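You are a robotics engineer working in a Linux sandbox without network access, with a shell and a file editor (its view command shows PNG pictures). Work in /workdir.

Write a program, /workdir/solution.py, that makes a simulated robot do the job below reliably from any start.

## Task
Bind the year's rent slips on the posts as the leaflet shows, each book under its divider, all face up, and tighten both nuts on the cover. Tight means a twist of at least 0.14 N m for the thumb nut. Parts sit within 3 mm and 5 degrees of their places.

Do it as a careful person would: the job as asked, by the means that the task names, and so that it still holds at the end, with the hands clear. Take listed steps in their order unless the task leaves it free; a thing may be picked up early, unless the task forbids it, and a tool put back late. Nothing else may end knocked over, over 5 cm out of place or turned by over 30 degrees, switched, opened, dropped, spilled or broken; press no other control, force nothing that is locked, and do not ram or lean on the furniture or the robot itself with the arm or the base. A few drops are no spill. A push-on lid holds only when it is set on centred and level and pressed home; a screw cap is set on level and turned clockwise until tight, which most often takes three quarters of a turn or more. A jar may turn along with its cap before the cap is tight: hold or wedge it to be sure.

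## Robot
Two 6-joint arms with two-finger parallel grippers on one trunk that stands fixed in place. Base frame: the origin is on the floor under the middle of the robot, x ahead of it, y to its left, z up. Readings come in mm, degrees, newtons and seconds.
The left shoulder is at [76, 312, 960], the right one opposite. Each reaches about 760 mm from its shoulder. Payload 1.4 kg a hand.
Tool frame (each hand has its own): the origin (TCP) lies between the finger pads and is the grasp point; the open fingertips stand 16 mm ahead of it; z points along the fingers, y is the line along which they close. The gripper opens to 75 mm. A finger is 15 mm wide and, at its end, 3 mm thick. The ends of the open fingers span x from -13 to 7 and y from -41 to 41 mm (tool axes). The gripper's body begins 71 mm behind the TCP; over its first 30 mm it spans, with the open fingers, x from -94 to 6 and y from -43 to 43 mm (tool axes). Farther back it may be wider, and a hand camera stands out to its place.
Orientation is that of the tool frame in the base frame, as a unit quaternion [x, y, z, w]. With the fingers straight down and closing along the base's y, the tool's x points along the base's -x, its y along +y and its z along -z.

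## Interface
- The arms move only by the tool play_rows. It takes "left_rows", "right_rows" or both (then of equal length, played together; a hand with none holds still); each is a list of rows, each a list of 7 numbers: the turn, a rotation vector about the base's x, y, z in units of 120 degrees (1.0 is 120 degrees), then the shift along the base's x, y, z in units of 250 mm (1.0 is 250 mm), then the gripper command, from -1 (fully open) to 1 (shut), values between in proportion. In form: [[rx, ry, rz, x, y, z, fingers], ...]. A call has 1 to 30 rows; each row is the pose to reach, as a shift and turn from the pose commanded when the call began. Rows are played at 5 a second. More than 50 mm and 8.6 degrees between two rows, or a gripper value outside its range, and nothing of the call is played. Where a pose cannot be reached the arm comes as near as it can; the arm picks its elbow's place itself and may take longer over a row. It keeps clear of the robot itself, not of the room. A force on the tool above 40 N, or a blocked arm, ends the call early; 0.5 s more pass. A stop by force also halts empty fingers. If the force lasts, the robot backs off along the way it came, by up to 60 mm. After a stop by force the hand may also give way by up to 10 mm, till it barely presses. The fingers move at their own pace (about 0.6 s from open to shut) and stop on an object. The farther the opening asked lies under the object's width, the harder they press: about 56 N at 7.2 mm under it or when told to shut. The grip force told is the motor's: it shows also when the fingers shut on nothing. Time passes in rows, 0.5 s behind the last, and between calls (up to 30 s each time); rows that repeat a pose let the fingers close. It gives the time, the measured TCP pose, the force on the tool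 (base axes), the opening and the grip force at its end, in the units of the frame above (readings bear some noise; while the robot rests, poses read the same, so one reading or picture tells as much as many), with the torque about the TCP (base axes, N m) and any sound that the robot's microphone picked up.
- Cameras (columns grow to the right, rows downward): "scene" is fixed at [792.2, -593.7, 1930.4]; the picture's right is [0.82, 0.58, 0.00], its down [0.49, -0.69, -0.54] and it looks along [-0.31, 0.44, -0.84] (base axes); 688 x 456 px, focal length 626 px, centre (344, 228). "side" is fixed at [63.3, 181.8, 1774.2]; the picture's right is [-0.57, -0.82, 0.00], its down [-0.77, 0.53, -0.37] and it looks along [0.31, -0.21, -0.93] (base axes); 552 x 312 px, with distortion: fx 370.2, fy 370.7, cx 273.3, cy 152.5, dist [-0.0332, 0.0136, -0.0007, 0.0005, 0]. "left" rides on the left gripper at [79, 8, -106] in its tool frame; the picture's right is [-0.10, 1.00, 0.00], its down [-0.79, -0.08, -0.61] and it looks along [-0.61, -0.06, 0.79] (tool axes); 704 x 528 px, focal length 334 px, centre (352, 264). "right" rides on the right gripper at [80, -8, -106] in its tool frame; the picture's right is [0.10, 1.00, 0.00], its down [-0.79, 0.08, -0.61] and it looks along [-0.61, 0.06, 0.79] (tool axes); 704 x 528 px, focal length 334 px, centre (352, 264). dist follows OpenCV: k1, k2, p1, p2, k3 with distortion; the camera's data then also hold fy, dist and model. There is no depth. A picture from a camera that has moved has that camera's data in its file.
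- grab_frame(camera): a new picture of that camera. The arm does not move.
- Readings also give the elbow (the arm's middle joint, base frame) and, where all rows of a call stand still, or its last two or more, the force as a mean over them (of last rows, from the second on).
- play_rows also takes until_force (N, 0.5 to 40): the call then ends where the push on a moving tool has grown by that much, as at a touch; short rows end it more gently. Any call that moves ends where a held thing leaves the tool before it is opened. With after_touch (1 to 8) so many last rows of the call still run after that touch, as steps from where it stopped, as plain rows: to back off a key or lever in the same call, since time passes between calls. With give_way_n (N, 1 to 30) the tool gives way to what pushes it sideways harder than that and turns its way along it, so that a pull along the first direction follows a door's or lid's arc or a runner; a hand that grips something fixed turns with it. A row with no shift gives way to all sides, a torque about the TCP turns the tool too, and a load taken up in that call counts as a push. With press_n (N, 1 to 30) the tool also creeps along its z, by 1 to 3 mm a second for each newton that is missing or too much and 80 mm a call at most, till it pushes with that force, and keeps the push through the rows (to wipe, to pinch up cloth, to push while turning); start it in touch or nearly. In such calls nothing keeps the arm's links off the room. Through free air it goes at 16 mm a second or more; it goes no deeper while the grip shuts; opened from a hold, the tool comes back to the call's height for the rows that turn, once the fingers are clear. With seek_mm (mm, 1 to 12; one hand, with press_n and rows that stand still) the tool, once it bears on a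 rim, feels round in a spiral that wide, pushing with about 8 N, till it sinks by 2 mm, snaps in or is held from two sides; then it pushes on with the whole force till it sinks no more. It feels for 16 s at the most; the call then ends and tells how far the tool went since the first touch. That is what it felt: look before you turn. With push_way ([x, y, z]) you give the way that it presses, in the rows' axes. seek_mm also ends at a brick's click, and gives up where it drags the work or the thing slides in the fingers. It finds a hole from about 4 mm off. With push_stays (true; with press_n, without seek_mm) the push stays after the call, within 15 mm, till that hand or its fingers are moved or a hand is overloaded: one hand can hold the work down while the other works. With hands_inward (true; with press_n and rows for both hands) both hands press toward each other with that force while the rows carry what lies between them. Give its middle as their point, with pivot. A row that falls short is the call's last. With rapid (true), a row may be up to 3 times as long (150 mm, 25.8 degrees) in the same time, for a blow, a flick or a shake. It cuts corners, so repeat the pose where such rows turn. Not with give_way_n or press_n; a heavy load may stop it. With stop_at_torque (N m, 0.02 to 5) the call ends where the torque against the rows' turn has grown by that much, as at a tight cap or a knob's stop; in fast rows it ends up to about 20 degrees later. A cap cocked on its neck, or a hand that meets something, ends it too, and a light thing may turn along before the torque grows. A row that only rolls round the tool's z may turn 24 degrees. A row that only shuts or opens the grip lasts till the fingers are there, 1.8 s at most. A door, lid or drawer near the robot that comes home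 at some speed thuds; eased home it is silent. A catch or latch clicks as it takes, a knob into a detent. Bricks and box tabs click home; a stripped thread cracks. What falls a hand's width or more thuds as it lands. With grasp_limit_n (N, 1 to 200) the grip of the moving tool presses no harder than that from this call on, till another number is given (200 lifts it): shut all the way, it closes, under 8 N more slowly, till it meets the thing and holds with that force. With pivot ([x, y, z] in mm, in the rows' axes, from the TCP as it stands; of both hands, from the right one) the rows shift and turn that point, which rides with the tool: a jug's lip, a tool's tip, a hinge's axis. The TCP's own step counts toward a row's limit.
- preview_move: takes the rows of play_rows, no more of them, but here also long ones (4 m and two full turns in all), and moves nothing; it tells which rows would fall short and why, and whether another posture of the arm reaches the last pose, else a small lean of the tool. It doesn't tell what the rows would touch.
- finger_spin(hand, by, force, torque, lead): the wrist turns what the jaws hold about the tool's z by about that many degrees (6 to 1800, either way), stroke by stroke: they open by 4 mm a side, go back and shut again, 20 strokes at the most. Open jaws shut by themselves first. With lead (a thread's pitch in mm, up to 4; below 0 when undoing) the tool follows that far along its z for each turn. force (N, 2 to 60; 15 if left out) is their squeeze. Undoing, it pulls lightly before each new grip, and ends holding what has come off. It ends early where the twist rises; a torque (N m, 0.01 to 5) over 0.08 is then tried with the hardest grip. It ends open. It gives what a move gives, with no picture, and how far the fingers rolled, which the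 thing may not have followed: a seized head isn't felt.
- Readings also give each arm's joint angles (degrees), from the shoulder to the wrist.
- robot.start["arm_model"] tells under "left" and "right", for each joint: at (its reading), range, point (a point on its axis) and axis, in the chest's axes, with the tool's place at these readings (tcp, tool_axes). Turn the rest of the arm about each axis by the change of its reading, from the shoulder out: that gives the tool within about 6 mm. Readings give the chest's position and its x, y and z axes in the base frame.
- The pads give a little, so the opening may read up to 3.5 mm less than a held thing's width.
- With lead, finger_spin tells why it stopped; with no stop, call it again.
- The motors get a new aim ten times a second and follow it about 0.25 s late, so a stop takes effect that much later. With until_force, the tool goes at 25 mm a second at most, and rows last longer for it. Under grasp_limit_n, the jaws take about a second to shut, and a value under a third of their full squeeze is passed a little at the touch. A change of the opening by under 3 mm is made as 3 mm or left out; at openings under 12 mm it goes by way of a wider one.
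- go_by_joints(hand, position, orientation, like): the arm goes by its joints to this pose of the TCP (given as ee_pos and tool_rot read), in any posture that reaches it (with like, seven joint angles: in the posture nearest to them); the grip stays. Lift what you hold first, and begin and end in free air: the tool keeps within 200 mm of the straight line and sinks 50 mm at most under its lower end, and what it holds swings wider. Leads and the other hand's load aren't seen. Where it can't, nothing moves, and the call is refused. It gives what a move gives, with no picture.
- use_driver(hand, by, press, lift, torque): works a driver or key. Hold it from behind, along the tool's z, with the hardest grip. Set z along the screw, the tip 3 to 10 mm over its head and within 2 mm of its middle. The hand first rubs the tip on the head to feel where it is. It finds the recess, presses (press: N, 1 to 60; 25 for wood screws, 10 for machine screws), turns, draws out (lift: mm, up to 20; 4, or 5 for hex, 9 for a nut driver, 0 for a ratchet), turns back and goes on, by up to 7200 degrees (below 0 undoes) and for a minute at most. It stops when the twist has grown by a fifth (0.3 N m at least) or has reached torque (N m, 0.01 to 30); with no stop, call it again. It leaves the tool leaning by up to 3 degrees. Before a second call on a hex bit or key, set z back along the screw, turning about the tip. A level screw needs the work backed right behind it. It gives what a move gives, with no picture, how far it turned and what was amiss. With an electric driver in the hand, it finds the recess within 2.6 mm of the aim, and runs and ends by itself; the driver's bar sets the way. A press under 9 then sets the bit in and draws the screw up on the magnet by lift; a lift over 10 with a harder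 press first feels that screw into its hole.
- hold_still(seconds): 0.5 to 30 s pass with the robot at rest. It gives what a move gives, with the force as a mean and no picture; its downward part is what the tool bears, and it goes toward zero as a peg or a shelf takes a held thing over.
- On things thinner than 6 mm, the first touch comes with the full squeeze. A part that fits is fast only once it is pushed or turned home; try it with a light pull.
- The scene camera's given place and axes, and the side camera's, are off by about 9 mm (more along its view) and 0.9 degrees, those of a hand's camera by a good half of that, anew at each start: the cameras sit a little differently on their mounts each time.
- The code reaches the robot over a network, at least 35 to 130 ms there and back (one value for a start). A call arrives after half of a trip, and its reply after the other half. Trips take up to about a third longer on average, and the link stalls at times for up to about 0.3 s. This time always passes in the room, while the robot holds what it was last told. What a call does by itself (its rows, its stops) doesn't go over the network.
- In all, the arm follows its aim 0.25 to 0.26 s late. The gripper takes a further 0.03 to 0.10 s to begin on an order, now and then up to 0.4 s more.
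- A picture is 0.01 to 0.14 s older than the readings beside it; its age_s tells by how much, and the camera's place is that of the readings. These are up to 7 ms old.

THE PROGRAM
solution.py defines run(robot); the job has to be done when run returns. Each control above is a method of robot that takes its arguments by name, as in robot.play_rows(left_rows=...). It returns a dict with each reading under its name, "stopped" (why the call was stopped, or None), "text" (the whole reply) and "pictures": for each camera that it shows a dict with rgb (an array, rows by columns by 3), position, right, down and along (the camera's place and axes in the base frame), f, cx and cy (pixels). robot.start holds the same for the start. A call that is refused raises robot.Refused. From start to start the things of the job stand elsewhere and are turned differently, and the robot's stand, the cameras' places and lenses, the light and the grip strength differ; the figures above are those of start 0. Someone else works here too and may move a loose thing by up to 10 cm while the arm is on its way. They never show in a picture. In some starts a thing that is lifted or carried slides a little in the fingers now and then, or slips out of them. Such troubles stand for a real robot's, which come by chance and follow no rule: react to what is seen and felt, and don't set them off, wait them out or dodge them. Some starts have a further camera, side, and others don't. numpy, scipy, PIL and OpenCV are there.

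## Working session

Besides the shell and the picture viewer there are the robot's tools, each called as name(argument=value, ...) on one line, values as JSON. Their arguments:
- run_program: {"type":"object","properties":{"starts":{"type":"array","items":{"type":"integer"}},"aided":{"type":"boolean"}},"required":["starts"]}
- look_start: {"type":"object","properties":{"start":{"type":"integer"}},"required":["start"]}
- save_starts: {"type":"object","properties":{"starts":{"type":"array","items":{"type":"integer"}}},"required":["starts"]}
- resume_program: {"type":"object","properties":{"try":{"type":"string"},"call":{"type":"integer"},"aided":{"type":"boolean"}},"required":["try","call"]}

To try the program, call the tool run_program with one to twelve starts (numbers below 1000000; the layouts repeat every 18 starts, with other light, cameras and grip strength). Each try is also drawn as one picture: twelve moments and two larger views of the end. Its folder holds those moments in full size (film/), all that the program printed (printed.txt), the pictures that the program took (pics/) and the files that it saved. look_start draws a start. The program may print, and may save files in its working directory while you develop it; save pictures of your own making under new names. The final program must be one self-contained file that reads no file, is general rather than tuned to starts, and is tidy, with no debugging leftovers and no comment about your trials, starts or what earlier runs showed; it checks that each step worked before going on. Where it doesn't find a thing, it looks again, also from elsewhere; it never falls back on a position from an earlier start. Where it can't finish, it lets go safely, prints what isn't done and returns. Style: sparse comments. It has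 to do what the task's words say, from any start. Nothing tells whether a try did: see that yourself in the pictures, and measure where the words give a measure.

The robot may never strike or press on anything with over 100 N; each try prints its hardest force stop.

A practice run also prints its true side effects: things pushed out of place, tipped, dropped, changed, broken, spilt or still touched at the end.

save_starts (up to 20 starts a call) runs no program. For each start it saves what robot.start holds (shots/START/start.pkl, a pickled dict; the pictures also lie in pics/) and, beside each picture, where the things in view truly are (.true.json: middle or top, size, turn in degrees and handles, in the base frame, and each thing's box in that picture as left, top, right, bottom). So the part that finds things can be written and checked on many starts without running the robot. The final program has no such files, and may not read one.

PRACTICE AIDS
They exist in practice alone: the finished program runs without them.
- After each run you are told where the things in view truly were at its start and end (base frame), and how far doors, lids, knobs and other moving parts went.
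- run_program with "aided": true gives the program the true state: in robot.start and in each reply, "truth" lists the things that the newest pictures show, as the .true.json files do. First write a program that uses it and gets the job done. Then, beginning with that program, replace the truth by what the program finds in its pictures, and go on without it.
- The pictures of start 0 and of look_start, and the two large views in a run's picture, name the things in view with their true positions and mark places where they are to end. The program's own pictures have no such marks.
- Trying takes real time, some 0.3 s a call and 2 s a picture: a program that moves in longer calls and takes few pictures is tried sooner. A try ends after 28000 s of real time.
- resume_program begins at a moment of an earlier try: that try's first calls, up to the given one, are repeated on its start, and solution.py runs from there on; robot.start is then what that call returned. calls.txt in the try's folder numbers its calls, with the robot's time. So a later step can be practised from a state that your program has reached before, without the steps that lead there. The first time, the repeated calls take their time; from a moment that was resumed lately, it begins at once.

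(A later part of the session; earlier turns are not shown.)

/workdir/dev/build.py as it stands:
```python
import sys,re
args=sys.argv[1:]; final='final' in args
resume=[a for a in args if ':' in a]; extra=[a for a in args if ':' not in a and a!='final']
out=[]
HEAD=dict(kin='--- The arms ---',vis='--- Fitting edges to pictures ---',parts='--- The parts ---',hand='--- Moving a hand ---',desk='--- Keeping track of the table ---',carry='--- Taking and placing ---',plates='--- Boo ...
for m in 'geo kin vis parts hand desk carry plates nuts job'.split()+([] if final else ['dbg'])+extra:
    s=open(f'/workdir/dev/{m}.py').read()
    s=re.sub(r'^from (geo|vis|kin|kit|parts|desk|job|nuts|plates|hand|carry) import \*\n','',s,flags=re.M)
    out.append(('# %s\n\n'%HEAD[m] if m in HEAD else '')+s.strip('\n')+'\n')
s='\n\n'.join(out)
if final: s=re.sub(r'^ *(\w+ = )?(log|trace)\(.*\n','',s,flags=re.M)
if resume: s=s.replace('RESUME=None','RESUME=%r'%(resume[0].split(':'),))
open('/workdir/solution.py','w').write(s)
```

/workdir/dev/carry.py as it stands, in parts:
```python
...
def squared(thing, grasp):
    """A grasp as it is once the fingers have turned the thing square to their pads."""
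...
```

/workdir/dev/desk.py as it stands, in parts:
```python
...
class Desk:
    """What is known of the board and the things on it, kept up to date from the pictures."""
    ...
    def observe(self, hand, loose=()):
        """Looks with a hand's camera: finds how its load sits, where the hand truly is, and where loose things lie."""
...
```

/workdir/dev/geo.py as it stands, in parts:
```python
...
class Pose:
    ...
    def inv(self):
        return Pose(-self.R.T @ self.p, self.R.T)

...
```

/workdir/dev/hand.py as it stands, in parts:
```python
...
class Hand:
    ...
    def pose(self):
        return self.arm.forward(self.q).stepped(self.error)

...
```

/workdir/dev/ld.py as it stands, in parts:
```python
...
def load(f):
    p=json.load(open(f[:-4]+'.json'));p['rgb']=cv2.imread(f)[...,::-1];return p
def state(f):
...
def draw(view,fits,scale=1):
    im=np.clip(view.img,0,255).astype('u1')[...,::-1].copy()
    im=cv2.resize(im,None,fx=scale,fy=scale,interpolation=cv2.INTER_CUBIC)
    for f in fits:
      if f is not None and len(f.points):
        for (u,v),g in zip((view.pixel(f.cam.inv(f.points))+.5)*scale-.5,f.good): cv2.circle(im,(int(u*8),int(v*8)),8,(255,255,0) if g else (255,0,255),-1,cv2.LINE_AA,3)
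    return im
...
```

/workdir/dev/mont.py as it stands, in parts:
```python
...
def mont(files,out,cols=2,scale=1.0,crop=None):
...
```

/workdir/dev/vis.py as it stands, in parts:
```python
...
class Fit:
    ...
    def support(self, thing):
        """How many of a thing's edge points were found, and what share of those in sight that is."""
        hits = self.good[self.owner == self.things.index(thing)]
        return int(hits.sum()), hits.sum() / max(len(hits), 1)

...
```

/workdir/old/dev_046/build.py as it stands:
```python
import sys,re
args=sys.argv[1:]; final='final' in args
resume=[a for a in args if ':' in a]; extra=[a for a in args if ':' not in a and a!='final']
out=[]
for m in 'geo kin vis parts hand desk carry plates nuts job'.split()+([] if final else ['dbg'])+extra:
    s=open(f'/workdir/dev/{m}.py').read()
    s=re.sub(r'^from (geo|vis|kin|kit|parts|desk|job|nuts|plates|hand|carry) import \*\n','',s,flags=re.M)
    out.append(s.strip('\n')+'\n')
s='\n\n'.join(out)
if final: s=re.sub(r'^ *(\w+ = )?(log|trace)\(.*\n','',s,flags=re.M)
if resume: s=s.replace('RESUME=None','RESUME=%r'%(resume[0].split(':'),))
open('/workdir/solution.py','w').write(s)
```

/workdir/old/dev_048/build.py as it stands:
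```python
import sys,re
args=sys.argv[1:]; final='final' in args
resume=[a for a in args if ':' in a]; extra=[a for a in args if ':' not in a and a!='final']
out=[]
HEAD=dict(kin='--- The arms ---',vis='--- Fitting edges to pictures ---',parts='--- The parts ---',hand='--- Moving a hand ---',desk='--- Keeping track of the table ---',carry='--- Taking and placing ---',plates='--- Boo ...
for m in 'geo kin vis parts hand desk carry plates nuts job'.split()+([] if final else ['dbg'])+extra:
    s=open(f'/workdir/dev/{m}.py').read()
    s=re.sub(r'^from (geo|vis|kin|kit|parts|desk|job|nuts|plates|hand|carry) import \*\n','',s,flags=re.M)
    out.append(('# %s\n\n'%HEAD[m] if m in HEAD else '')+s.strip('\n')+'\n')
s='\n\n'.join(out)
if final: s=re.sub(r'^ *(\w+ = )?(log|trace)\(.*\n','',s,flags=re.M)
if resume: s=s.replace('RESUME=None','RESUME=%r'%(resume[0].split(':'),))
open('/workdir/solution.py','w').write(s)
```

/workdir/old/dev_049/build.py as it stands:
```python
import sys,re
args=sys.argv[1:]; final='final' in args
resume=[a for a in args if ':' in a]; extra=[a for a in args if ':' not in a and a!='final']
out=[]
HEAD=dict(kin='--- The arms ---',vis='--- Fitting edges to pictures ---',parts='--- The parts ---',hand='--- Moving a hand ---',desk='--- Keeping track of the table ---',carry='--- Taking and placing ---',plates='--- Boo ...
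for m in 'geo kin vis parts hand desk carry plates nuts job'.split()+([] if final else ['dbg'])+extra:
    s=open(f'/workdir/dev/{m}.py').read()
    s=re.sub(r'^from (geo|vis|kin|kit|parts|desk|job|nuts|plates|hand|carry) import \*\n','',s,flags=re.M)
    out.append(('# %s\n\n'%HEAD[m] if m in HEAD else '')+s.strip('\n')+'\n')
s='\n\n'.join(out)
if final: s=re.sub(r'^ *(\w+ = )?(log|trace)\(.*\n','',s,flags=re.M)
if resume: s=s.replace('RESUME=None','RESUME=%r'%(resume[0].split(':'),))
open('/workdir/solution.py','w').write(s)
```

```bash
cd /workdir && ls runs/050_start127/pics | head -20; ls runs/050_start127/pics | wc -l; cat dev/mont.py; cat runs/050_start127/pics/$(ls runs/050_start127/pics | grep json | sed -n 60p) | head -c 900; echo; grep grab runs/050_start127/calls.txt | awk '{printf "%s:%s ", $1,$2}' | head -c 5000
```

```text
000_left.json
000_left.png
000_right.json
000_right.png
000_scene.json
000_scene.png
000_side.json
000_side.png
003_scene.json
003_scene.png
006_right.json
006_right.png
007_right.json
007_right.png
011_left.json
011_left.png
012_left.json
012_left.png
015_left.json
015_left.png
556
import sys,cv2,numpy as np
def mont(files,out,cols=2,scale=1.0,crop=None):
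    ims=[]
    for f in files:
        a=cv2.imread(f) if isinstance(f,str) else f
        if crop: a=a[crop[1]:crop[3],crop[0]:crop[2]]
        a=cv2.resize(a,None,fx=scale,fy=scale,interpolation=cv2.INTER_CUBIC if scale>1 else cv2.INTER_AREA)
        if isinstance(f,str): cv2.putText(a,f.split('/')[-1][:-4],(3,12),0,.45,(255,0,255),1)
        ims.append(a)
    H=max(a.shape[0] for a in ims);W=max(a.shape[1] for a in ims)
    ims=[np.pad(a,((0,H-a.shape[0]),(0,W-a.shape[1]),(0,0))) for a in ims]
    while len(ims)%cols: ims.append(ims[0]*0)
    cv2.imwrite(out,np.vstack([np.hstack(ims[i:i+cols]) for i in range(0,len(ims),cols)]))
if __name__=='__main__':
    import glob
    run=glob.glob('/workdir/runs/%s*'%sys.argv[1])[0]
    fs=[sorted(glob.glob(f'{run}/pics/{int(n):03d}_*.png'))[0] for n in sys.argv[2].split(',')]
    cols=int(sys.argv[3]) if len(sys.argv)>3 else 2
    sc=float(sys.argv[4]) if len(sys.argv)>4 else 1
    crop=[int(x) for x in sys.argv[5].split(',')] if len(sys.argv)>5 else None
    mont(fs,'/workdir/pics/a.png',cols,sc,crop)
{"position": [432.2, 58.7, 898.5], "right": [-0.1073, 0.9931, 0.0479], "down": [0.4406, 0.0043, 0.8977], "along": [0.8912, 0.1174, -0.438], "f": 334.0, "cx": 352.0, "cy": 264.0, "age_s": 0.037}
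3:4.2 5:9.5 6:11.0 9:19.7 10:21.4 12:25.4 14:27.6 16:29.8 19:33.6 21:38.5 23:40.9 28:48.9 30:51.1 32:53.3 35:57.1 37:61.8 39:64.8 41:67.9 43:70.1 46:73.2 51:79.7 54:83.5 56:86.6 58:88.6 60:90.9 63:94.9 66:99.0 68:102.1 70:105.1 72:108.1 74:110.2 78:115.2 81:118.8 83:125.5 85:127.5 87:129.5 90:133.4 92:136.0 94:139.1 96:142.1 98:145.1 100:148.2 102:150.2 108:157.9 112:162.4 115:165.3 116:165.5 119:169.6 122:179.1 124:181.3 126:183.3 129:187.4 131:191.9 133:194.2 139:210.0 141:212.1 143:214.3 146:218.4 148:221.0 150:224.0 152:227.1 154:229.2 162:241.5 164:243.7 172:256.2 174:259.2 176:262.3 178:264.5 186:276.9 188:279.2 196:291.8 198:293.8 206:306.5 208:309.5 210:311.7 218:324.3 220:327.3 222:330.3 224:332.5 232:345.1 234:348.2 236:350.2 244:362.8 246:365.0 254:377.7 256:380.0 264:392.6 266:394.6 274:407.2 276:409.2 284:421.8 286:424.1 294:436.4 296:438.7 301:445.6 303:447.6 305:449.6 308:453.4 310:456.1 312:459.1 314:462.1 316:464.2 324:476.6 326:478.9 334:491.6 336:494.7 338:496.9 346:509.7 348:512.7 350:514.8 358:527.3 360:529.4 362:531.2 376:552.5 390:574.1 404:595.3 418:616.6 432:638.1 446:659.4 460:680.7 474:702.0 488:723.5 503:747.2 505:754.9 516:772.2 518:775.1 520:777.1 522:779.3 525:783.1 527:785.9 529:789.0 531:792.0 533:795.1 535:798.1 537:801.2 539:803.3 542:806.6 556:828.1 563:837.5 565:838.8 568:842.4 570:849.3 572:851.5 574:853.8 577:858.0 579:861.0 581:864.0 583:866.1 586:868.8 589:872.2 592:882.9 594:885.1 596:887.3 599:891.1 602:896.0 604:898.2 610:913.0 612:915.0 614:917.2 617:921.0 619:923.6 621:926.7 623:929.8 625:931.6 628:934.5 630:936.0 633:938.9 634:939.1 637:942.6 639:945.9 641:947.9 643:950.1 646:954.1 649:958.6 651:961.6 653:964.6 655:966.6 657:967.8 660:971.1 662:975.7 664:977.9 666:980.0 669:983.7 671:987.7 673:990.0 678:997.3 680:999.4 682:1001.3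 685:1005.2 687:1007.8 689:1010.9 691:1013.9 693:1016.0 694:1016.2 697:1019.4 700:1028.3 702:1033.8 704:1035.9 706:1037.9 709:1041.9 711:1044.4 713:1047.4 715:1050.5 717:1053.5 719:1056.5 721:1059.6 723:1061.6 727:1066.5 729:1068.7 734:1078.2 739:1087.4 744:1097.0 749:1107.0 754:1117.7 759:1128.3 761:1130.8 766:1141.2 771:1150.7 776:1162.3 781:1172.3 786:1182.4 791:1192.7 796:1203.0 801:1213.0 806:1223.3 811:1233.6 816:1243.9 821:1254.3 826:1264.4 831:1274.0 836:1283.7 841:1293.6 846:1303.6 851:1313.5 856:1323.8 875:1347.9 877:1351.0 879:1353.3 881:1355.3 884:1359.5 886:1362.3 888:1365.3 890:1368.4 892:1371.4 894:1373.4 900:1388.2 902:1390.5 907:1401.6 912:1412.6 917:1423.7 922:1434.8 927:1446.4 932:1456.1 937:1467.2 942:1477.8 947:1488.8 952:1499.3 957:1510.1 962:1521.0 967:1532.0 972:1542.3 977:1552.8 982:1563.8 984:1566.2 989:1577.3 994:1589.2 1014:1614.8 1019:1622.3 1031:1637.1 1033:1639.3 1038:1646.2 1052:1663.9 1054:1666.2 1059:1673.0 
```

```bash
cd /workdir && ls runs/050_start127/pics | grep png | sed 's/.png//' | tr '\n' ' ' | head -c 3000
```

```text
000_left 000_right 000_scene 000_side 003_scene 006_right 007_right 011_left 012_left 015_left 018_left 020_left 024_left 026_left 029_left 035_left 037_left 040_left 043_left 046_left 048_left 051_left 053_left 057_left 063_left 067_left 069_left 072_left 074_left 078_left 081_left 084_left 086_left 089_left 091_left 096_left 099_left 1000_left 1005_left 1010_left 1015_left 1021_left 1026_left 102_left 1031_left 1036_left 1041_left 1046_left 1048_left 104_left 1053_left 1058_left 106_left 1079_left 1084_left 1096_left 1098_left 1103_left 110_left 1117_left 1119_left 1124_left 112_left 114_left 117_left 119_left 121_left 124_left 130_left 135_left 138_left 139_left 143_left 147_right 149_right 151_right 154_right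 157_right 159_right 166_left 168_left 170_left 174_left 176_left 178_left 180_left 182_left 191_left 194_left 202_left 205_left 207_left 209_left 218_left 220_left 229_left 231_left 240_left 242_left 244_left 253_left 255_left 257_left 259_left 268_left 270_left 272_left 281_left 283_left 291_left 293_left 302_left 304_left 313_left 315_left 323_left 325_left 334_left 336_left 341_left 344_left 346_left 349_left 351_left 353_left 355_left 357_left 366_left 368_left 376_left 378_left 380_left 389_left 391_left 393_left 402_left 404_left 406_left 420_left 435_left 450_left 465_left 479_left 494_left 508_left 523_left 538_left 553_left 555_left 567_left 569_left 571_left 573_left 576_left 578_left 580_left 582_left 584_left 586_left 589_left 591_left 594_left 608_left 615_left 617_left 620_left 623_left 625_left 627_left 630_left 632_left 634_left 636_left 639_left 642_left 645_right 647_right 649_right 652_right 656_right 658_right 664_left 666_left 668_left 671_left 673_left 675_left 677_left 679_left 682_left 684_left 687_left 688_left 692_left 694_left 696_left 698_left 701_left 704_left 706_left 708_left 710_left 712_left 715_left 717_left 719_left 721_left 724_left 726_left 728_left 734_left 736_left 738_left 741_left 743_left 745_left 747_left 749_left 750_left 753_left 756_right 758_right 760_right 762_right 765_right 767_right 770_right 772_right 774_right 776_right 778_right 780_right 784_right 786_right 791_right 796_right 801_right 807_right 812_right 817_right 819_right 824_right 829_right 835_right 840_right 845_right 850_right 855_right 860_right 865_right 871_right 876_right 881_right 886_right 891_right 896_right 902_right 907_right 912_right 917_right 936_right 938_right 940_right 942_right 946_right 948_right 950_right 952_right 954_right 956_right 962_left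 964_left 969_left 974_left 979_left 985_left 990_left 995_left 
```

```bash
cd /workdir && python3 dev/mont.py 050_start127 159,166,170,174,176,178,180,182,191,194,202,205 4 0.5
```

```text
(no output)
```

View /workdir/pics/a.png

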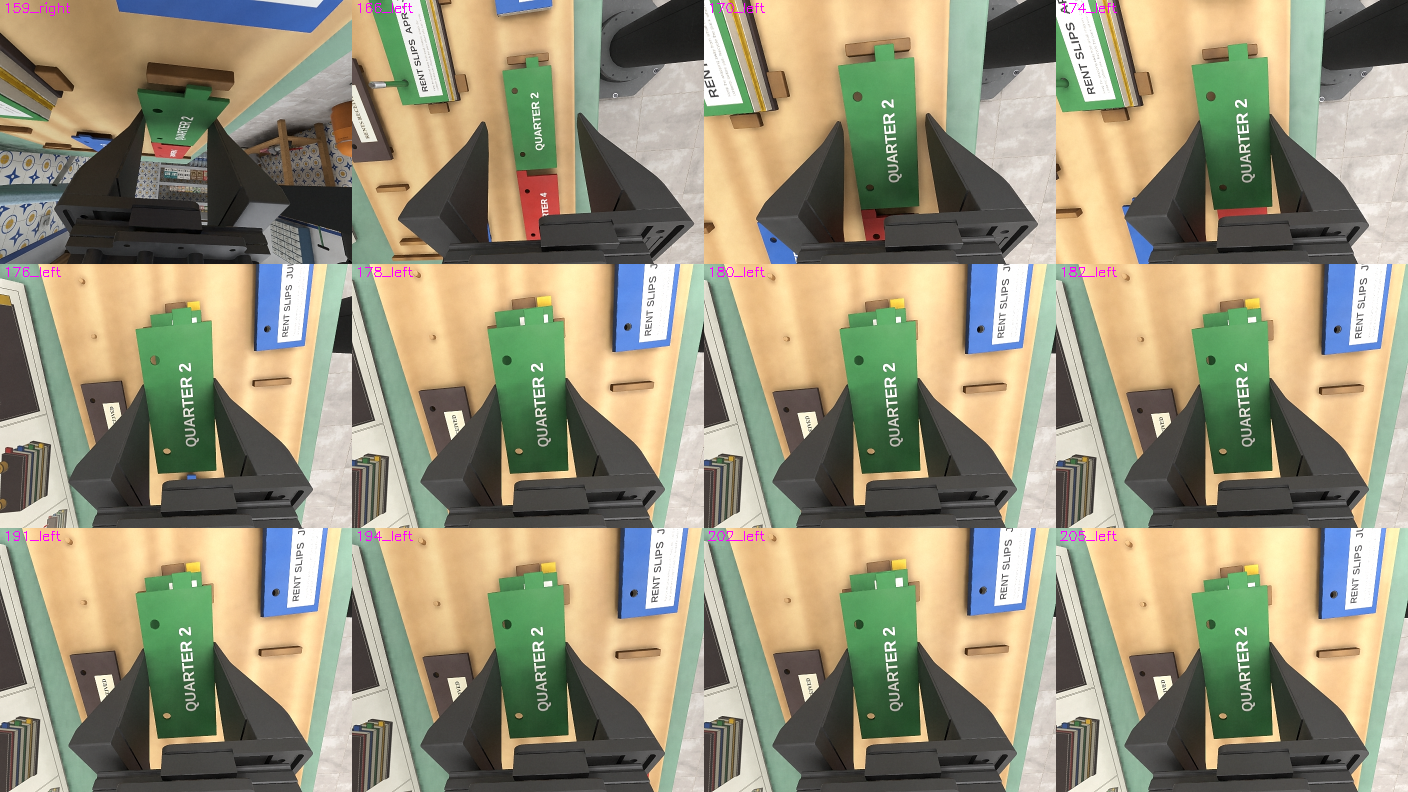

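```bash
cd /workdir && python3 dev/mont.py 050_start127 336,341,344,346,349,351,355,357,402,406,420,465,553,555,567,569 4 0.5 && cp pics/a.png pics/b.png && python3 dev/mont.py 050_start127 138,139,180,182 2 1
```

```text
(no output)
```

View /workdir/pics/b.png

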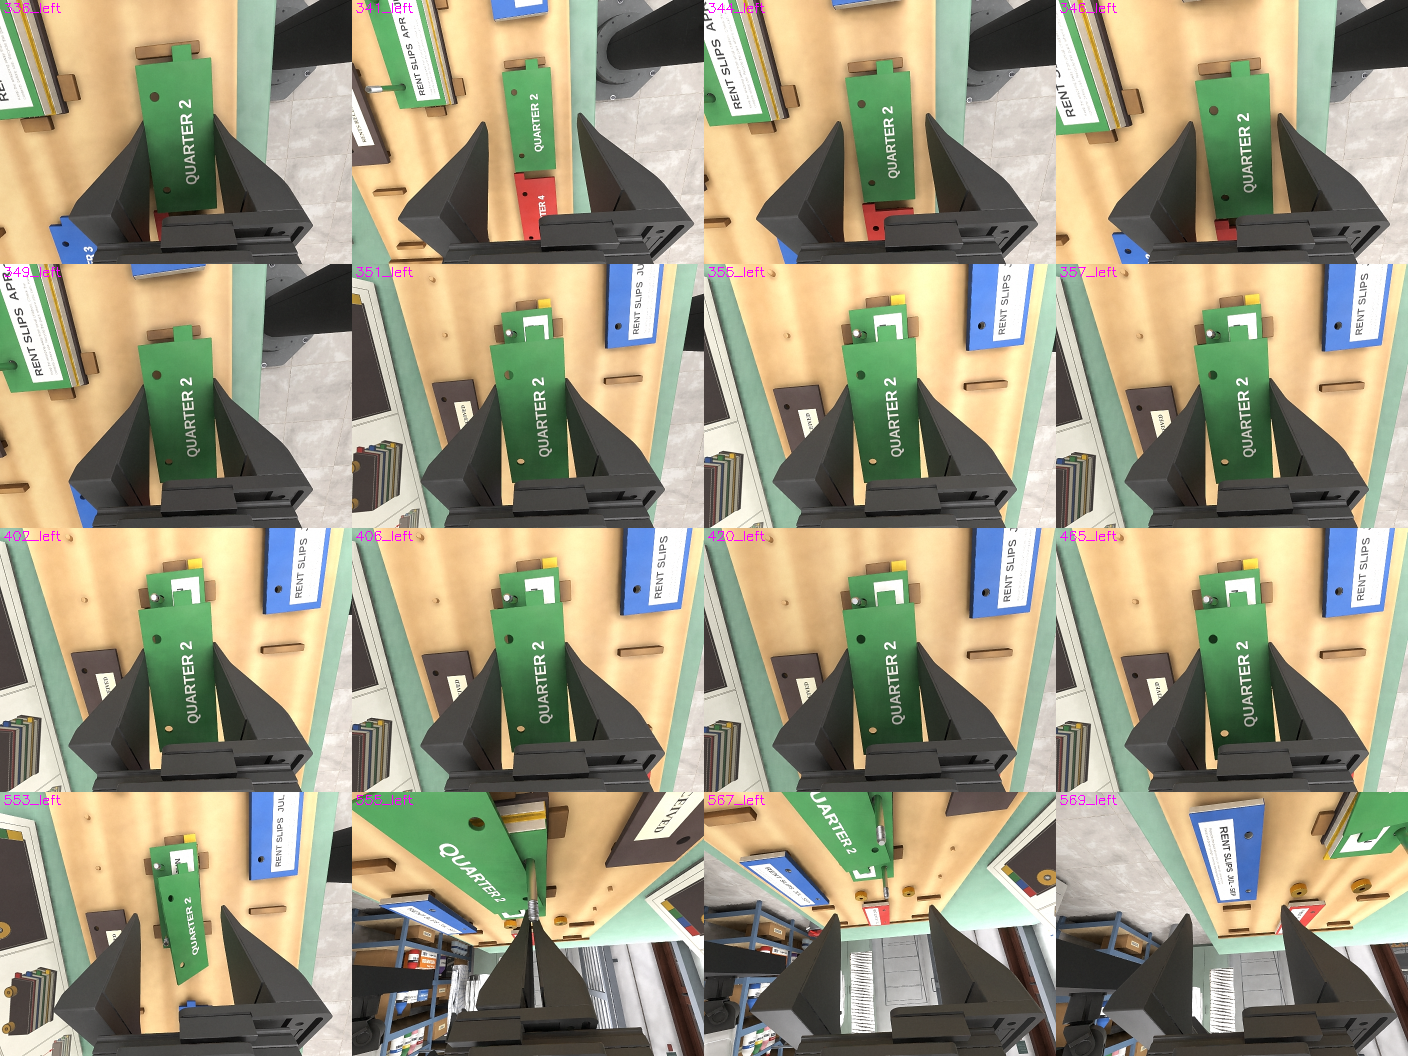

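View /workdir/pics/a.png

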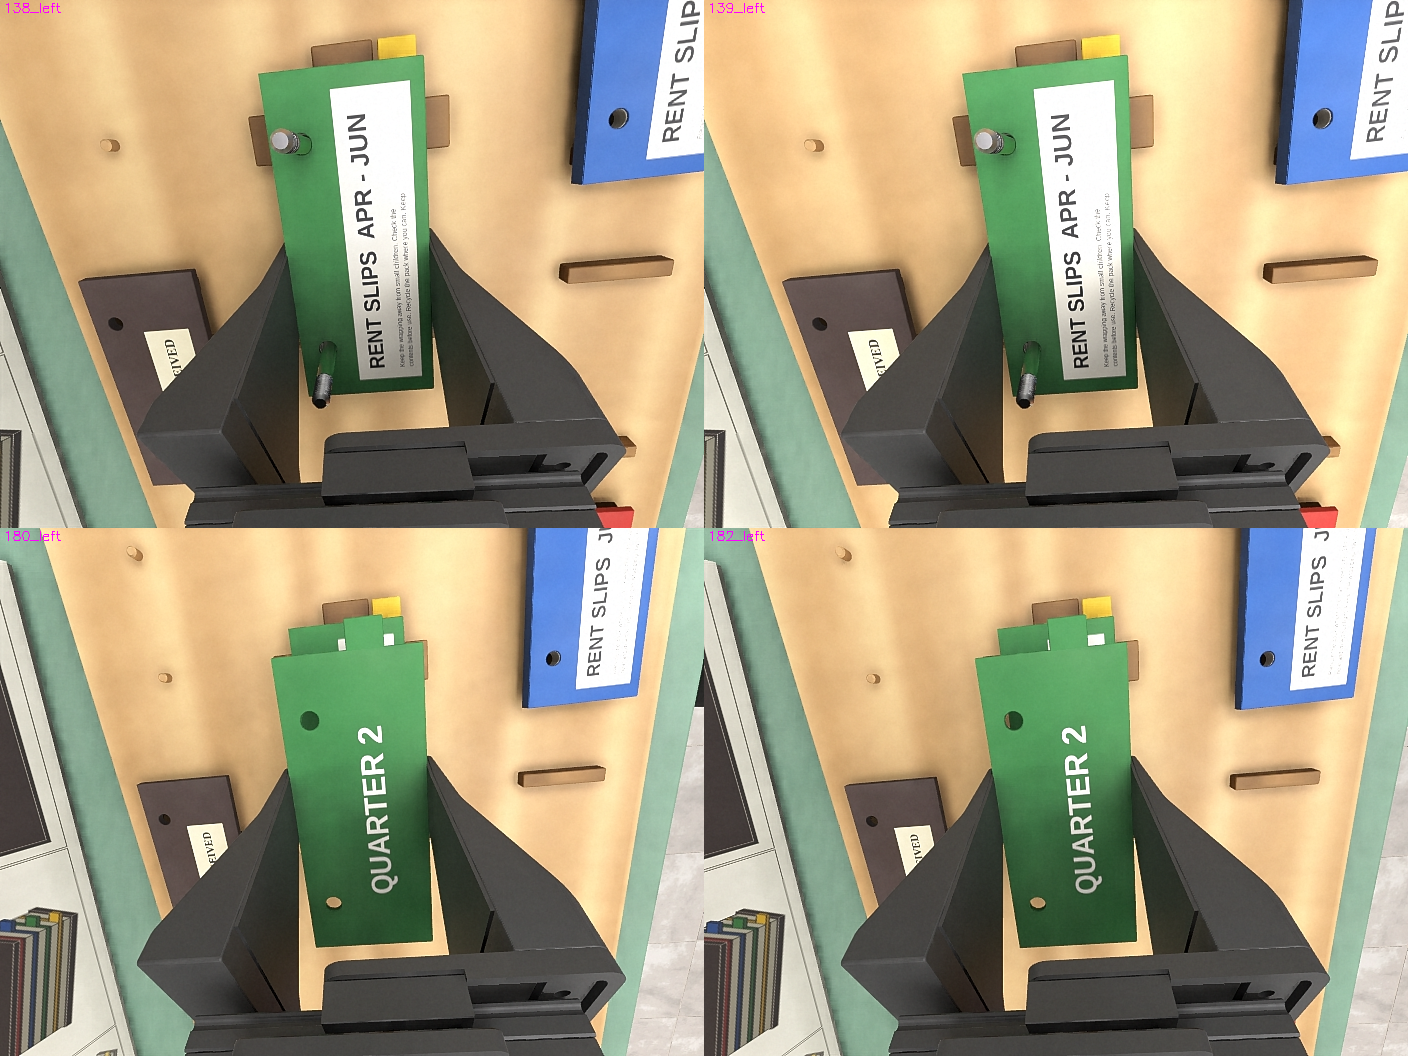

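```bash
cd /workdir && python3 dev/mont.py 050_start127 147,149,151,154,157,159 3 0.65; cat dev/ld.py; sed -n '/def rise/,/^# ---/p' dev/hand.py; ls runs | tail -30 | tr '\n' ' '; df -h /workdir | tail -1
```

```text
import sys; sys.path[:0]=['/workdir','/workdir/dev']
import importlib,glob,pickle,json,os
import solution as S
from solution import *
sys.path.insert(0,'/workdir')
def load(f):
    p=json.load(open(f[:-4]+'.json'));p['rgb']=cv2.imread(f)[...,::-1];return p
def state(f):
    class U(pickle.Unpickler):
        def persistent_load(self,i): return None if i in('robot','none') else getattr(S,i[6:])
    d=U(open(f,'rb')).load()[1]
    for p in d.plates:
        if not hasattr(p,'close_up'): p.close_up=_close(p.kind,p.shade)
    for h in d.hands: h.gain=None if h.gain is None else np.float32(h.gain)
    for n in d.nuts: n.close_up=n.body
    return d
@functools.cache
def _close(k,s): return Plate(k,s).close_up
def shots(run):
    run=glob.glob('/workdir/runs/%s*'%run)[0]
    st=sorted(glob.glob(run+'/state*.pkl')); pics=[p for p in sorted(glob.glob(run+'/pics/*.png')) if not os.path.basename(p).startswith('000') and p[-8:] in('left.png','ight.png')]
    return list(zip(st,pics[-len(st):]))
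def draw(view,fits,scale=1):
    im=np.clip(view.img,0,255).astype('u1')[...,::-1].copy()
    im=cv2.resize(im,None,fx=scale,fy=scale,interpolation=cv2.INTER_CUBIC)
    for f in fits:
      if f is not None and len(f.points):
        for (u,v),g in zip((view.pixel(f.cam.inv(f.points))+.5)*scale-.5,f.good): cv2.circle(im,(int(u*8),int(v*8)),8,(255,255,0) if g else (255,0,255),-1,cv2.LINE_AA,3)
    return im
def flat(view,cam,pose,x0,x1,y0,y1,k=8):
    i,j=np.indices((int((x1-x0)*k),int((y1-y0)*k)))
    P=np.dstack([x1-(i+.5)/k,y1-(j+.5)/k,0*i]); return np.clip(view.at(view.img,view.pixel(cam.inv(pose(P)))),0,255).astype('u1')[...,::-1].copy()
np.set_printoptions(precision=2,suppress=True,linewidth=200,sign=' ')
    def rise(self, height):
        self.glide(self.within_reach(self.pose.shifted(max(height - self.pose.p[2], 0) * UP)), step=15)

    def rub(self, about, first, strokes):
        """Slides to and fro over a pose while bearing down a little; tells whether the hand sank on the way."""
        height, bias = self.pose.p[2], -4 * UP
        about = Pose([*about.p[:2], height], about.R)
        for i in range(strokes):
            goal = about.shifted(rz(first + 140 * i) @ [3., 0, 0])
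            self.follow([self.joints(self.pose.toward(goal, s).shifted(bias)) for s in (0, .3, .6, .8, 1)])
            log('rub', self.pose.p - about.p, bias, self.reply[self.name + '_wrist_force'])
            if self.pose.p[2] < height - 1.8:
                return True
            bias[:2] = np.clip(bias + .7 * (about.p - self.pose.p), -4.5, 4.5)[:2]
        return False

    def grip(self, opening, **options):
        self.opening = opening
        self.play([self.aim] * 2, **options)

    def holds(self, thing, squeeze):
        """Shuts the fingers; tells whether they stopped at a thing's width."""
        self.grip(0, grasp_limit_n=squeeze)
        return abs(self.gap - thing.width) < max(.2 * thing.width, 5)

    def release(self):
        load, self.load = self.load, None
        self.grip(load.opening)

    def look(self):
        """A picture from the hand's camera, with the gripper marked as hidden."""
        view = View(self.robot.grab_frame(camera=self.name)['pictures'][self.name], self.gain)
        self.gain, self.read = view.gain, view.given @ self.nominal.inv
        if not self.calibrated and self.gap > 60:
            self.calibrate(view)
        margin, to_cam = 4 if self.calibrated else 30, self.mount.inv
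        for side in (-1, 1):
            for hull in FINGER_HULLS:
                view.hide(to_cam((np.array(hull) + [0, self.gap / 2, 0]) * [1, side, 1]), margin)
        view.hide(to_cam(PALM), margin)
        return view

    def calibrate(self, view):
        """Finds how the camera really sits on the hand from the outline of the fingers."""
        body, dark = fingers_body(self.gap), view.mask('finger')
        g = np.arange(-13.5, 13.6, 1.5)
        shifts = np.array([(x, y, z) for x in g for y in g for z in g[::2]])
        score = -.02 * (shifts ** 2).sum(1)
        for P, weight in ((body.P - 1.5 * body.N, 1), (body.P + 2.5 * body.N, -1)):
            score += weight * view.at(dark, view.pixel(self.nominal.inv(P) - shifts[:, None])).sum(1)
        cam = Pose(self.nominal(shifts[score.argmax()]), self.nominal.R)
        fit = Fit(view, cam, [Thing('fingers', body, Pose())], spread=(4, 4, 4, .3, .3, .3), reaches=(8, 5, 3, 2))
        if fit.share > .6:
            self.mount, self.calibrated = fit.cam, True

    def correct(self, cam, sure):
        tool = cam @ self.mount.inv
        if sure:
            self.arm.learn(self.q, tool)
        self.error = self.arm.forward(self.q).step_to(tool)
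045_start24 046_start23 046_start50 046_start55 046_start62 046_start71 047_start54 047_start55 047_start57 047_start63 047_start64 047_start71 048_start110 048_start111 048_start112 048_start113 048_start116 048_start119 049_start114 049_start115 049_start116 049_start120 049_start121 049_start122 050_start123 050_start124 050_start126 050_start127 050_start131 050_start143 /dev/vda        252G   14G   68G  17% /
```

View /workdir/pics/a.png

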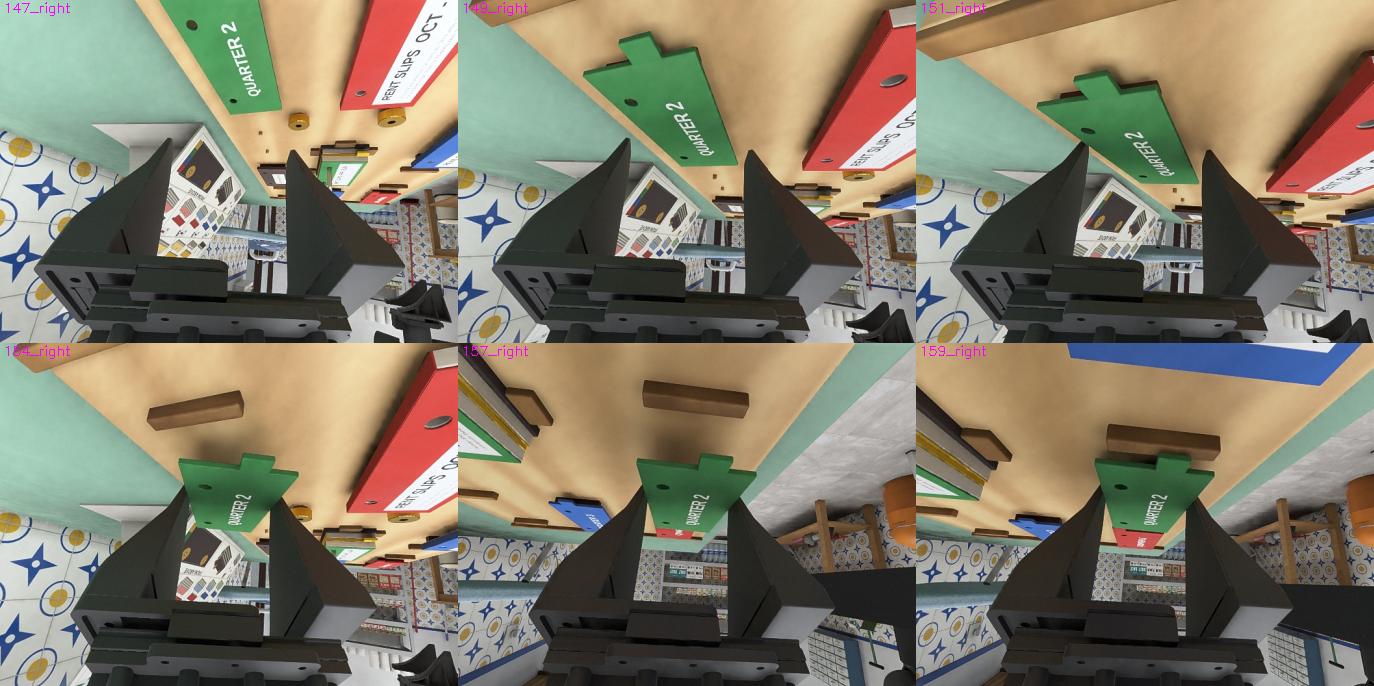

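```bash
cd /workdir && cp solution.py old/final_050.py && cat > dev/cut.py <<'EOF'
_obs2=Desk.observe
def observe2(self,hand,*a,**k):
    if CALLS[0]>165: raise SystemError('cut')
    return _obs2(self,hand,*a,**k)
Desk.observe=observe2
free_hands=lambda desk: None
EOF
python3 dev/build.py cut && grep -n "log(\|trace(" dev/desk.py dev/carry.py dev/plates.py dev/job.py | cut -c1-200
```

```text
dev/desk.py:115:            log(thing.name, score, pose.p)
dev/desk.py:124:            log('overview', thing.name, fit.support(thing))
dev/desk.py:138:                log(nut.name, score, pose.p)
dev/desk.py:152:        trace('inhand', fit)
dev/desk.py:169:            trace('fit', best or fit)
dev/desk.py:196:            trace('fit', fit)
dev/desk.py:244:        log('confirm', fit and fit.support(self.binder))
dev/desk.py:276:        log('inspect', thing.name, best[0], best[1] and pr(self.binder.pose.inv @ best[1]), best[1] and best[1].tilt)
dev/desk.py:302:            log('locate', thing.name, score, guess.p)
dev/carry.py:49:        log('over', thing.name, fit and fit.support(thing), (planned.inv @ thing.pose).p)
dev/carry.py:72:        log('pick', thing.name, across, off[2], near_floor, fit and fit.support(thing))
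dev/carry.py:151:        log('z', round(self.z), self.miss.ravel(), rotvec(self.off.R))
dev/plates.py:62:    log(plate.name, best[0], best[1].name, pr(best[2]), best[3] and best[3].p)
dev/plates.py:106:    log('press', cost, hand.name, pr(pose))
dev/plates.py:128:    log('placed', plate.name, fit and fit.support(plate), pr(off), high)
dev/job.py:35:                trace('save', desk)
dev/job.py:42:            log('MISHAP', mishap)
dev/job.py:57:    robot = trace('robot', robot)
dev/job.py:59:    desk = trace('desk', desk)
dev/job.py:71:        log(__import__('traceback').format_exc())
```

run_program(starts=[127], aided=true)

```text
start 127: the program ran to its end; ended at 257 s after 168 calls; force stops 0; side effects: none; picture: runs/051_start127/film.png
truly, at the start (base frame, mm): yellow slip book middle [637.0, 275.0, 757.0], turned -88.0 degrees; yellow divider middle [421.0, -200.0, 754.0], turned -91.0 degrees; green slip book middle [421.0, 119.0, 757.0], turned -92.0 degrees; green divider middle [637.0, -200.0, 754.0], turned -88.0 degrees; blue slip book middle [421.0, -39.0, 757.0], turned -89.0 degrees; blue divider middle [529.0, 270.0, 754.0], turned -92.0 degrees; red slip book middle [529.0, -195.0, 757.0], turned -91.0 degrees; red divider middle [421.0, 270.0, 754.0], turned -89.0 degrees; binder cover middle [641.0, 110.0, 755.0], turned -90.0 degrees; thumb nut middle [593.0, -102.0, 751.0], turned -32.0 degrees; thumb nut middle [508.0, -100.0, 751.0], turned -92.0 degrees; post binder middle [537.0, 40.0, 777.0], turned -90.0 degrees; binder work board middle [529.0, 40.0, 741.0], turned -90.0 degrees
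truly, at the end (base frame, mm): yellow slip book middle [536.0, 40.0, 755.0], turned -90.0 degrees; yellow divider middle [536.0, 35.0, 760.0], turned -90.0 degrees; green slip book middle [536.0, 40.0, 766.0], turned -90.0 degrees; green divider middle [536.0, 35.0, 771.0], turned -90.0 degrees; blue slip book middle [421.0, -39.0, 757.0], turned -89.0 degrees; blue divider middle [529.0, 270.0, 754.0], turned -92.0 degrees; red slip book middle [529.0, -195.0, 757.0], turned -91.0 degrees; red divider middle [421.0, 270.0, 754.0], turned -89.0 degrees; binder cover middle [641.0, 110.0, 755.0], turned -90.0 degrees; thumb nut middle [593.0, -102.0, 751.0], turned -32.0 degrees; thumb nut middle [508.0, -100.0, 751.0], turned -92.0 degrees
Stopped: cut. Not done: stacking the blue book, stacking the blue divider, stacking the red book, stacking the red divider, stacking the cover, tightening the right nut, tightening the left nut.
```

```bash
cd /workdir && awk '/placed green book/{p=1} p' runs/051_start127/log.txt | grep -v rub | cut -c1-170 | head -52
```

```text
123 placed green book (208 0.99) [-0.9  0.   0.8][-0.1  0.1 -0. ] [ 0.8  0.6]
123 SAVED t=178
123 green divider 107.44 right [-4.6 -8.4  9.3][-79.6 122.8  22.8] [ 402.3  120.6  756. ]
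126   see n=708 sh=0.80 err=[ 0.3 -0.8  1.1  0.   0.1  0.1] 
126 over green divider (91 1.00) [ 0.3  0.1  0. ]
128   see n=279 sh=0.91 err=[-0.  -0.6  0.8  0.   0.1  0.1] 
128 over green divider (116 0.98) [ 0.3  0.7  0. ]
130   see n=166 sh=0.87 err=[-0.1  2.   0.7  0.1  0.2  0.4] 
130 pick green divider [-0.1  0.9] -1.69 True (89 0.99)
133   see n=176 sh=0.83 err=[-0.7  2.  -0.7 -0.1  0.4  0.4] held 0.55 [-3.5  2.5 11.2][ 102.3 -114.3  -39.4]
135   see n=133 sh=0.88 err=[ 0.5 -1.6 -1.6 -0.5  0.   0.3] held 0.94 [-12.4   1.1  18. ][ 102.1 -108.8  -31.3]
137   see n=88 sh=0.79 err=[ 0.5 -3.3 -2.  -0.6  0.   0. ] held 0.99 [-12.5   1.   18. ][ 102.8 -109.   -31. ]
140 green divider 33.75 left [ 0.   5.2  7.4][ 116.4 -116.4   20.5] None
143   see n=626 sh=0.97 err=[ 0.3  0.3  0.3 -0.  -0.6  0.3] 
143 over green divider (118 1.00) [ 0.3 -0.1  0.2]
145   see n=324 sh=0.94 err=[ 0.4 -1.4  0.7 -0.1 -0.5 -0.1] 
145 over green divider (118 1.00) [ 0.4  0.1  0.2]
147   see n=250 sh=0.91 err=[ 1.2 -0.4  0.4 -0.  -0.5  0.1] 
147 pick green divider [-0.4  1.1] -0.77 False (118 1.00)
150   see n=211 sh=0.90 err=[ 0.3 -1.2  0.3 -0.  -0.4  0.1] held 0.98 [ 2.8  0.   8.1][-116.1  116.1  -19.8]
152   see n=328 sh=0.98 err=[ 0.8  1.1  1.2  0.1 -0.2  0.2] held 0.92 [ 2.7  0.   8.1][-116.2  116.2  -20. ]
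154   see n=310 sh=0.98 err=[ 0.9  1.   1.5  0.1 -0.2  0.2] held 0.89 [ 2.7  0.   8.1][-116.2  116.3  -20.1]
154 z 5 [-0.1  0.8  4.1 -0.4  0.8  4.5] [ 0.3  0.4  0.3]
156   see n=324 sh=1.00 err=[ 1.   1.2  1.4  0.1 -0.2  0.2] held 0.89 [ 2.7  0.1  8.1][-116.2  116.1  -19.7]
156 z -6 [-0.4  0.1 -7.  -0.8  0.1 -6.9] [ 0.1  0.3  0.2]
159   see n=272 sh=0.95 err=[ 1.3  1.4  1.4  0.1 -0.3  0.2] held 0.84 [ 2.7  0.   8.1][-116.2  116.1  -19.9]
159 z -30 [ -0.7   0.1 -31.9  -1.1   0.1 -31.7] [ 0.1  0.2  0.2]
162   see n=505 sh=0.96 err=[ 0.2  0.7  0.3  0.2 -0.2  0.2] 
162 placed green divider (118 1.00) [-0.7  0.   0.6][ 0.1  0.   0.2] [ 0.6  0.6]
162 SAVED t=240
162 blue book 69.99 left [-0.  22.1  4.6][110.4 110.4 -29.6] None
164   see n=687 sh=0.96 err=[ 0.4  0.8 -0.6  0.4 -0.1  0.1] 
164 over blue book (210 1.00) [-0.1  0.4  0. ]
166   see n=376 sh=0.87 err=[ 1.1  1.7 -0.5  0.4 -0.1 -0. ] 
166 over blue book (207 0.99) [-0.1  1.3  0. ]
167 Traceback (most recent call last):
  File "solution.py", line 1856, in run
    persist(desk, stack_plate, plate)
    ~~~~~~~^^^^^^^^^^^^^^^^^^^^^^^^^^
  File "solution.py", line 1936, in persist
    return _persist(desk,step,thing,*a)
  File "solution.py", line 1827, in persist
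    if step(desk, *args):
       ~~~~^^^^^^^^^^^^^
  File "solution.py", line 1536, in stack_plate
    if not pick(desk, hand, plate, grasp):
           ~~~~^^^^^^^^^^^^^^^^^^^^^^^^^^
  File "solution.py", line 1258, in pick
    fit = desk.observe(hand, [thing])
  File "solution.py", line 1944, in observe2
    if CALLS[0]>165: raise SystemError('cut')
                     ^^^^^^^^^^^^^^^^^^^^^^^^
```

```bash
cd /workdir && python3 dev/build.py && cat > dev/t55.py <<'EOF'
from ld import *
from mont import mont
os.chdir('/tmp')
S.log=lambda *a: print(*a); S.save=lambda *a: None
class R:
    def grab_frame(s,camera): return {'pictures':{camera:load(s.f)}}
def see(d,h,n,loose=()):
    h.robot=R(); h.robot.f='/workdir/runs/050_start127/pics/%03d_%s.png'%(n,h.name)
    print(n,end=''); f=d.observe(h,loose); ims.append(draw(h.view,(S.SEEN['fit'],S.SEEN['inhand']))); return f
ims=[]
d=state('/workdir/runs/051_start127/state130.pkl'); L,Rr=d.hands; t=d.plates[3]
see(d,Rr,151,[t]); print(pr(t.pose))
Rr.load,Rr.held=t,squared(t,t.pose.inv@Rr.pose).inv; Rr.gap=52.; print('start',pr(Rr.held))
for n in (154,157,159): see(d,Rr,n); print(pr(Rr.pose@Rr.held))
t.pose,t.give,t.ways=Rr.pose@Rr.held,6.,t.askew; t.pose.p[2]=756; Rr.load=None
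for n in (166,168,170):
    L.gap=75 if n==166 else 68
    f=see(d,L,n,[t]); print(f.support(t),pr(t.pose))
L.load,L.held=t,squared(t,t.pose.inv@L.pose).inv; L.gap=52.
for n in (174,176): see(d,L,n)
mont(ims,'/workdir/pics/a.png',3,.65)
EOF
cd dev && python3 t55.py
```

```text
151  see n=171 sh=0.89 err=[-0.06  8.51  0.76  0.06  0.16  0.43] 
[ 620.02 -187.58  756.  ][ 0.   0.   1.9]
start [-2.58  0.   11.62][ 106.92 -106.92  -34.3 ]
154  see n=174 sh=0.82 err=[-0.71  2.37 -0.68 -0.07  0.43  0.38] held 0.30 [-2.58  0.   11.62][ 106.92 -106.92  -34.3 ]
[ 616.63 -194.51  772.71][ -0.17  -1.54 -23.01]
157  see n=117 sh=0.89 err=[-1.95 -0.2  -1.61 -0.77 -0.37  0.36] held 0.36 [-2.58  0.   11.62][ 106.92 -106.92  -34.3 ]
[ 398.13  121.41  776.14][-1.12 -0.07  0.69]
159  see n=77 sh=0.79 err=[-1.33 -0.62 -1.8  -0.74  0.14  0.53] held 0.30 [-2.58  0.   11.62][ 106.92 -106.92  -34.3 ]
[ 403.84  120.79  755.41][ 0.08  0.29  0.37]
166  see n=558 sh=0.89 err=[ 0.02  0.33  0.15 -0.02 -0.68  0.27] 
(68, np.float64(0.576271186440678)) [ 404.63  114.17  755.78][-0.13 -0.69  0.64]
168  see n=277 sh=0.79 err=[ 0.13 -1.8   0.7  -0.06 -0.55 -0.02] 
(66, np.float64(0.559322033898305)) [ 404.53  110.41  755.95][-0.09 -1.12  0.65]
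170  see n=204 sh=0.76 err=[ 0.54 -1.61 -0.08 -0.15 -0.82 -0.02] 
(66, np.float64(0.5789473684210527)) [ 404.63  110.64  755.12][-0.1  -1.32  0.63]
174  see n=194 sh=0.83 err=[-0.09 -1.82  0.07 -0.01 -0.43  0.04] held 0.25 [ 15.47   0.    12.54][-116.39  116.39  -20.54]
176  see n=324 sh=0.97 err=[ 0.8   0.93  1.48  0.13 -0.21  0.22] held 0.26 [ 15.47   0.    12.54][-116.39  116.39  -20.54]
```

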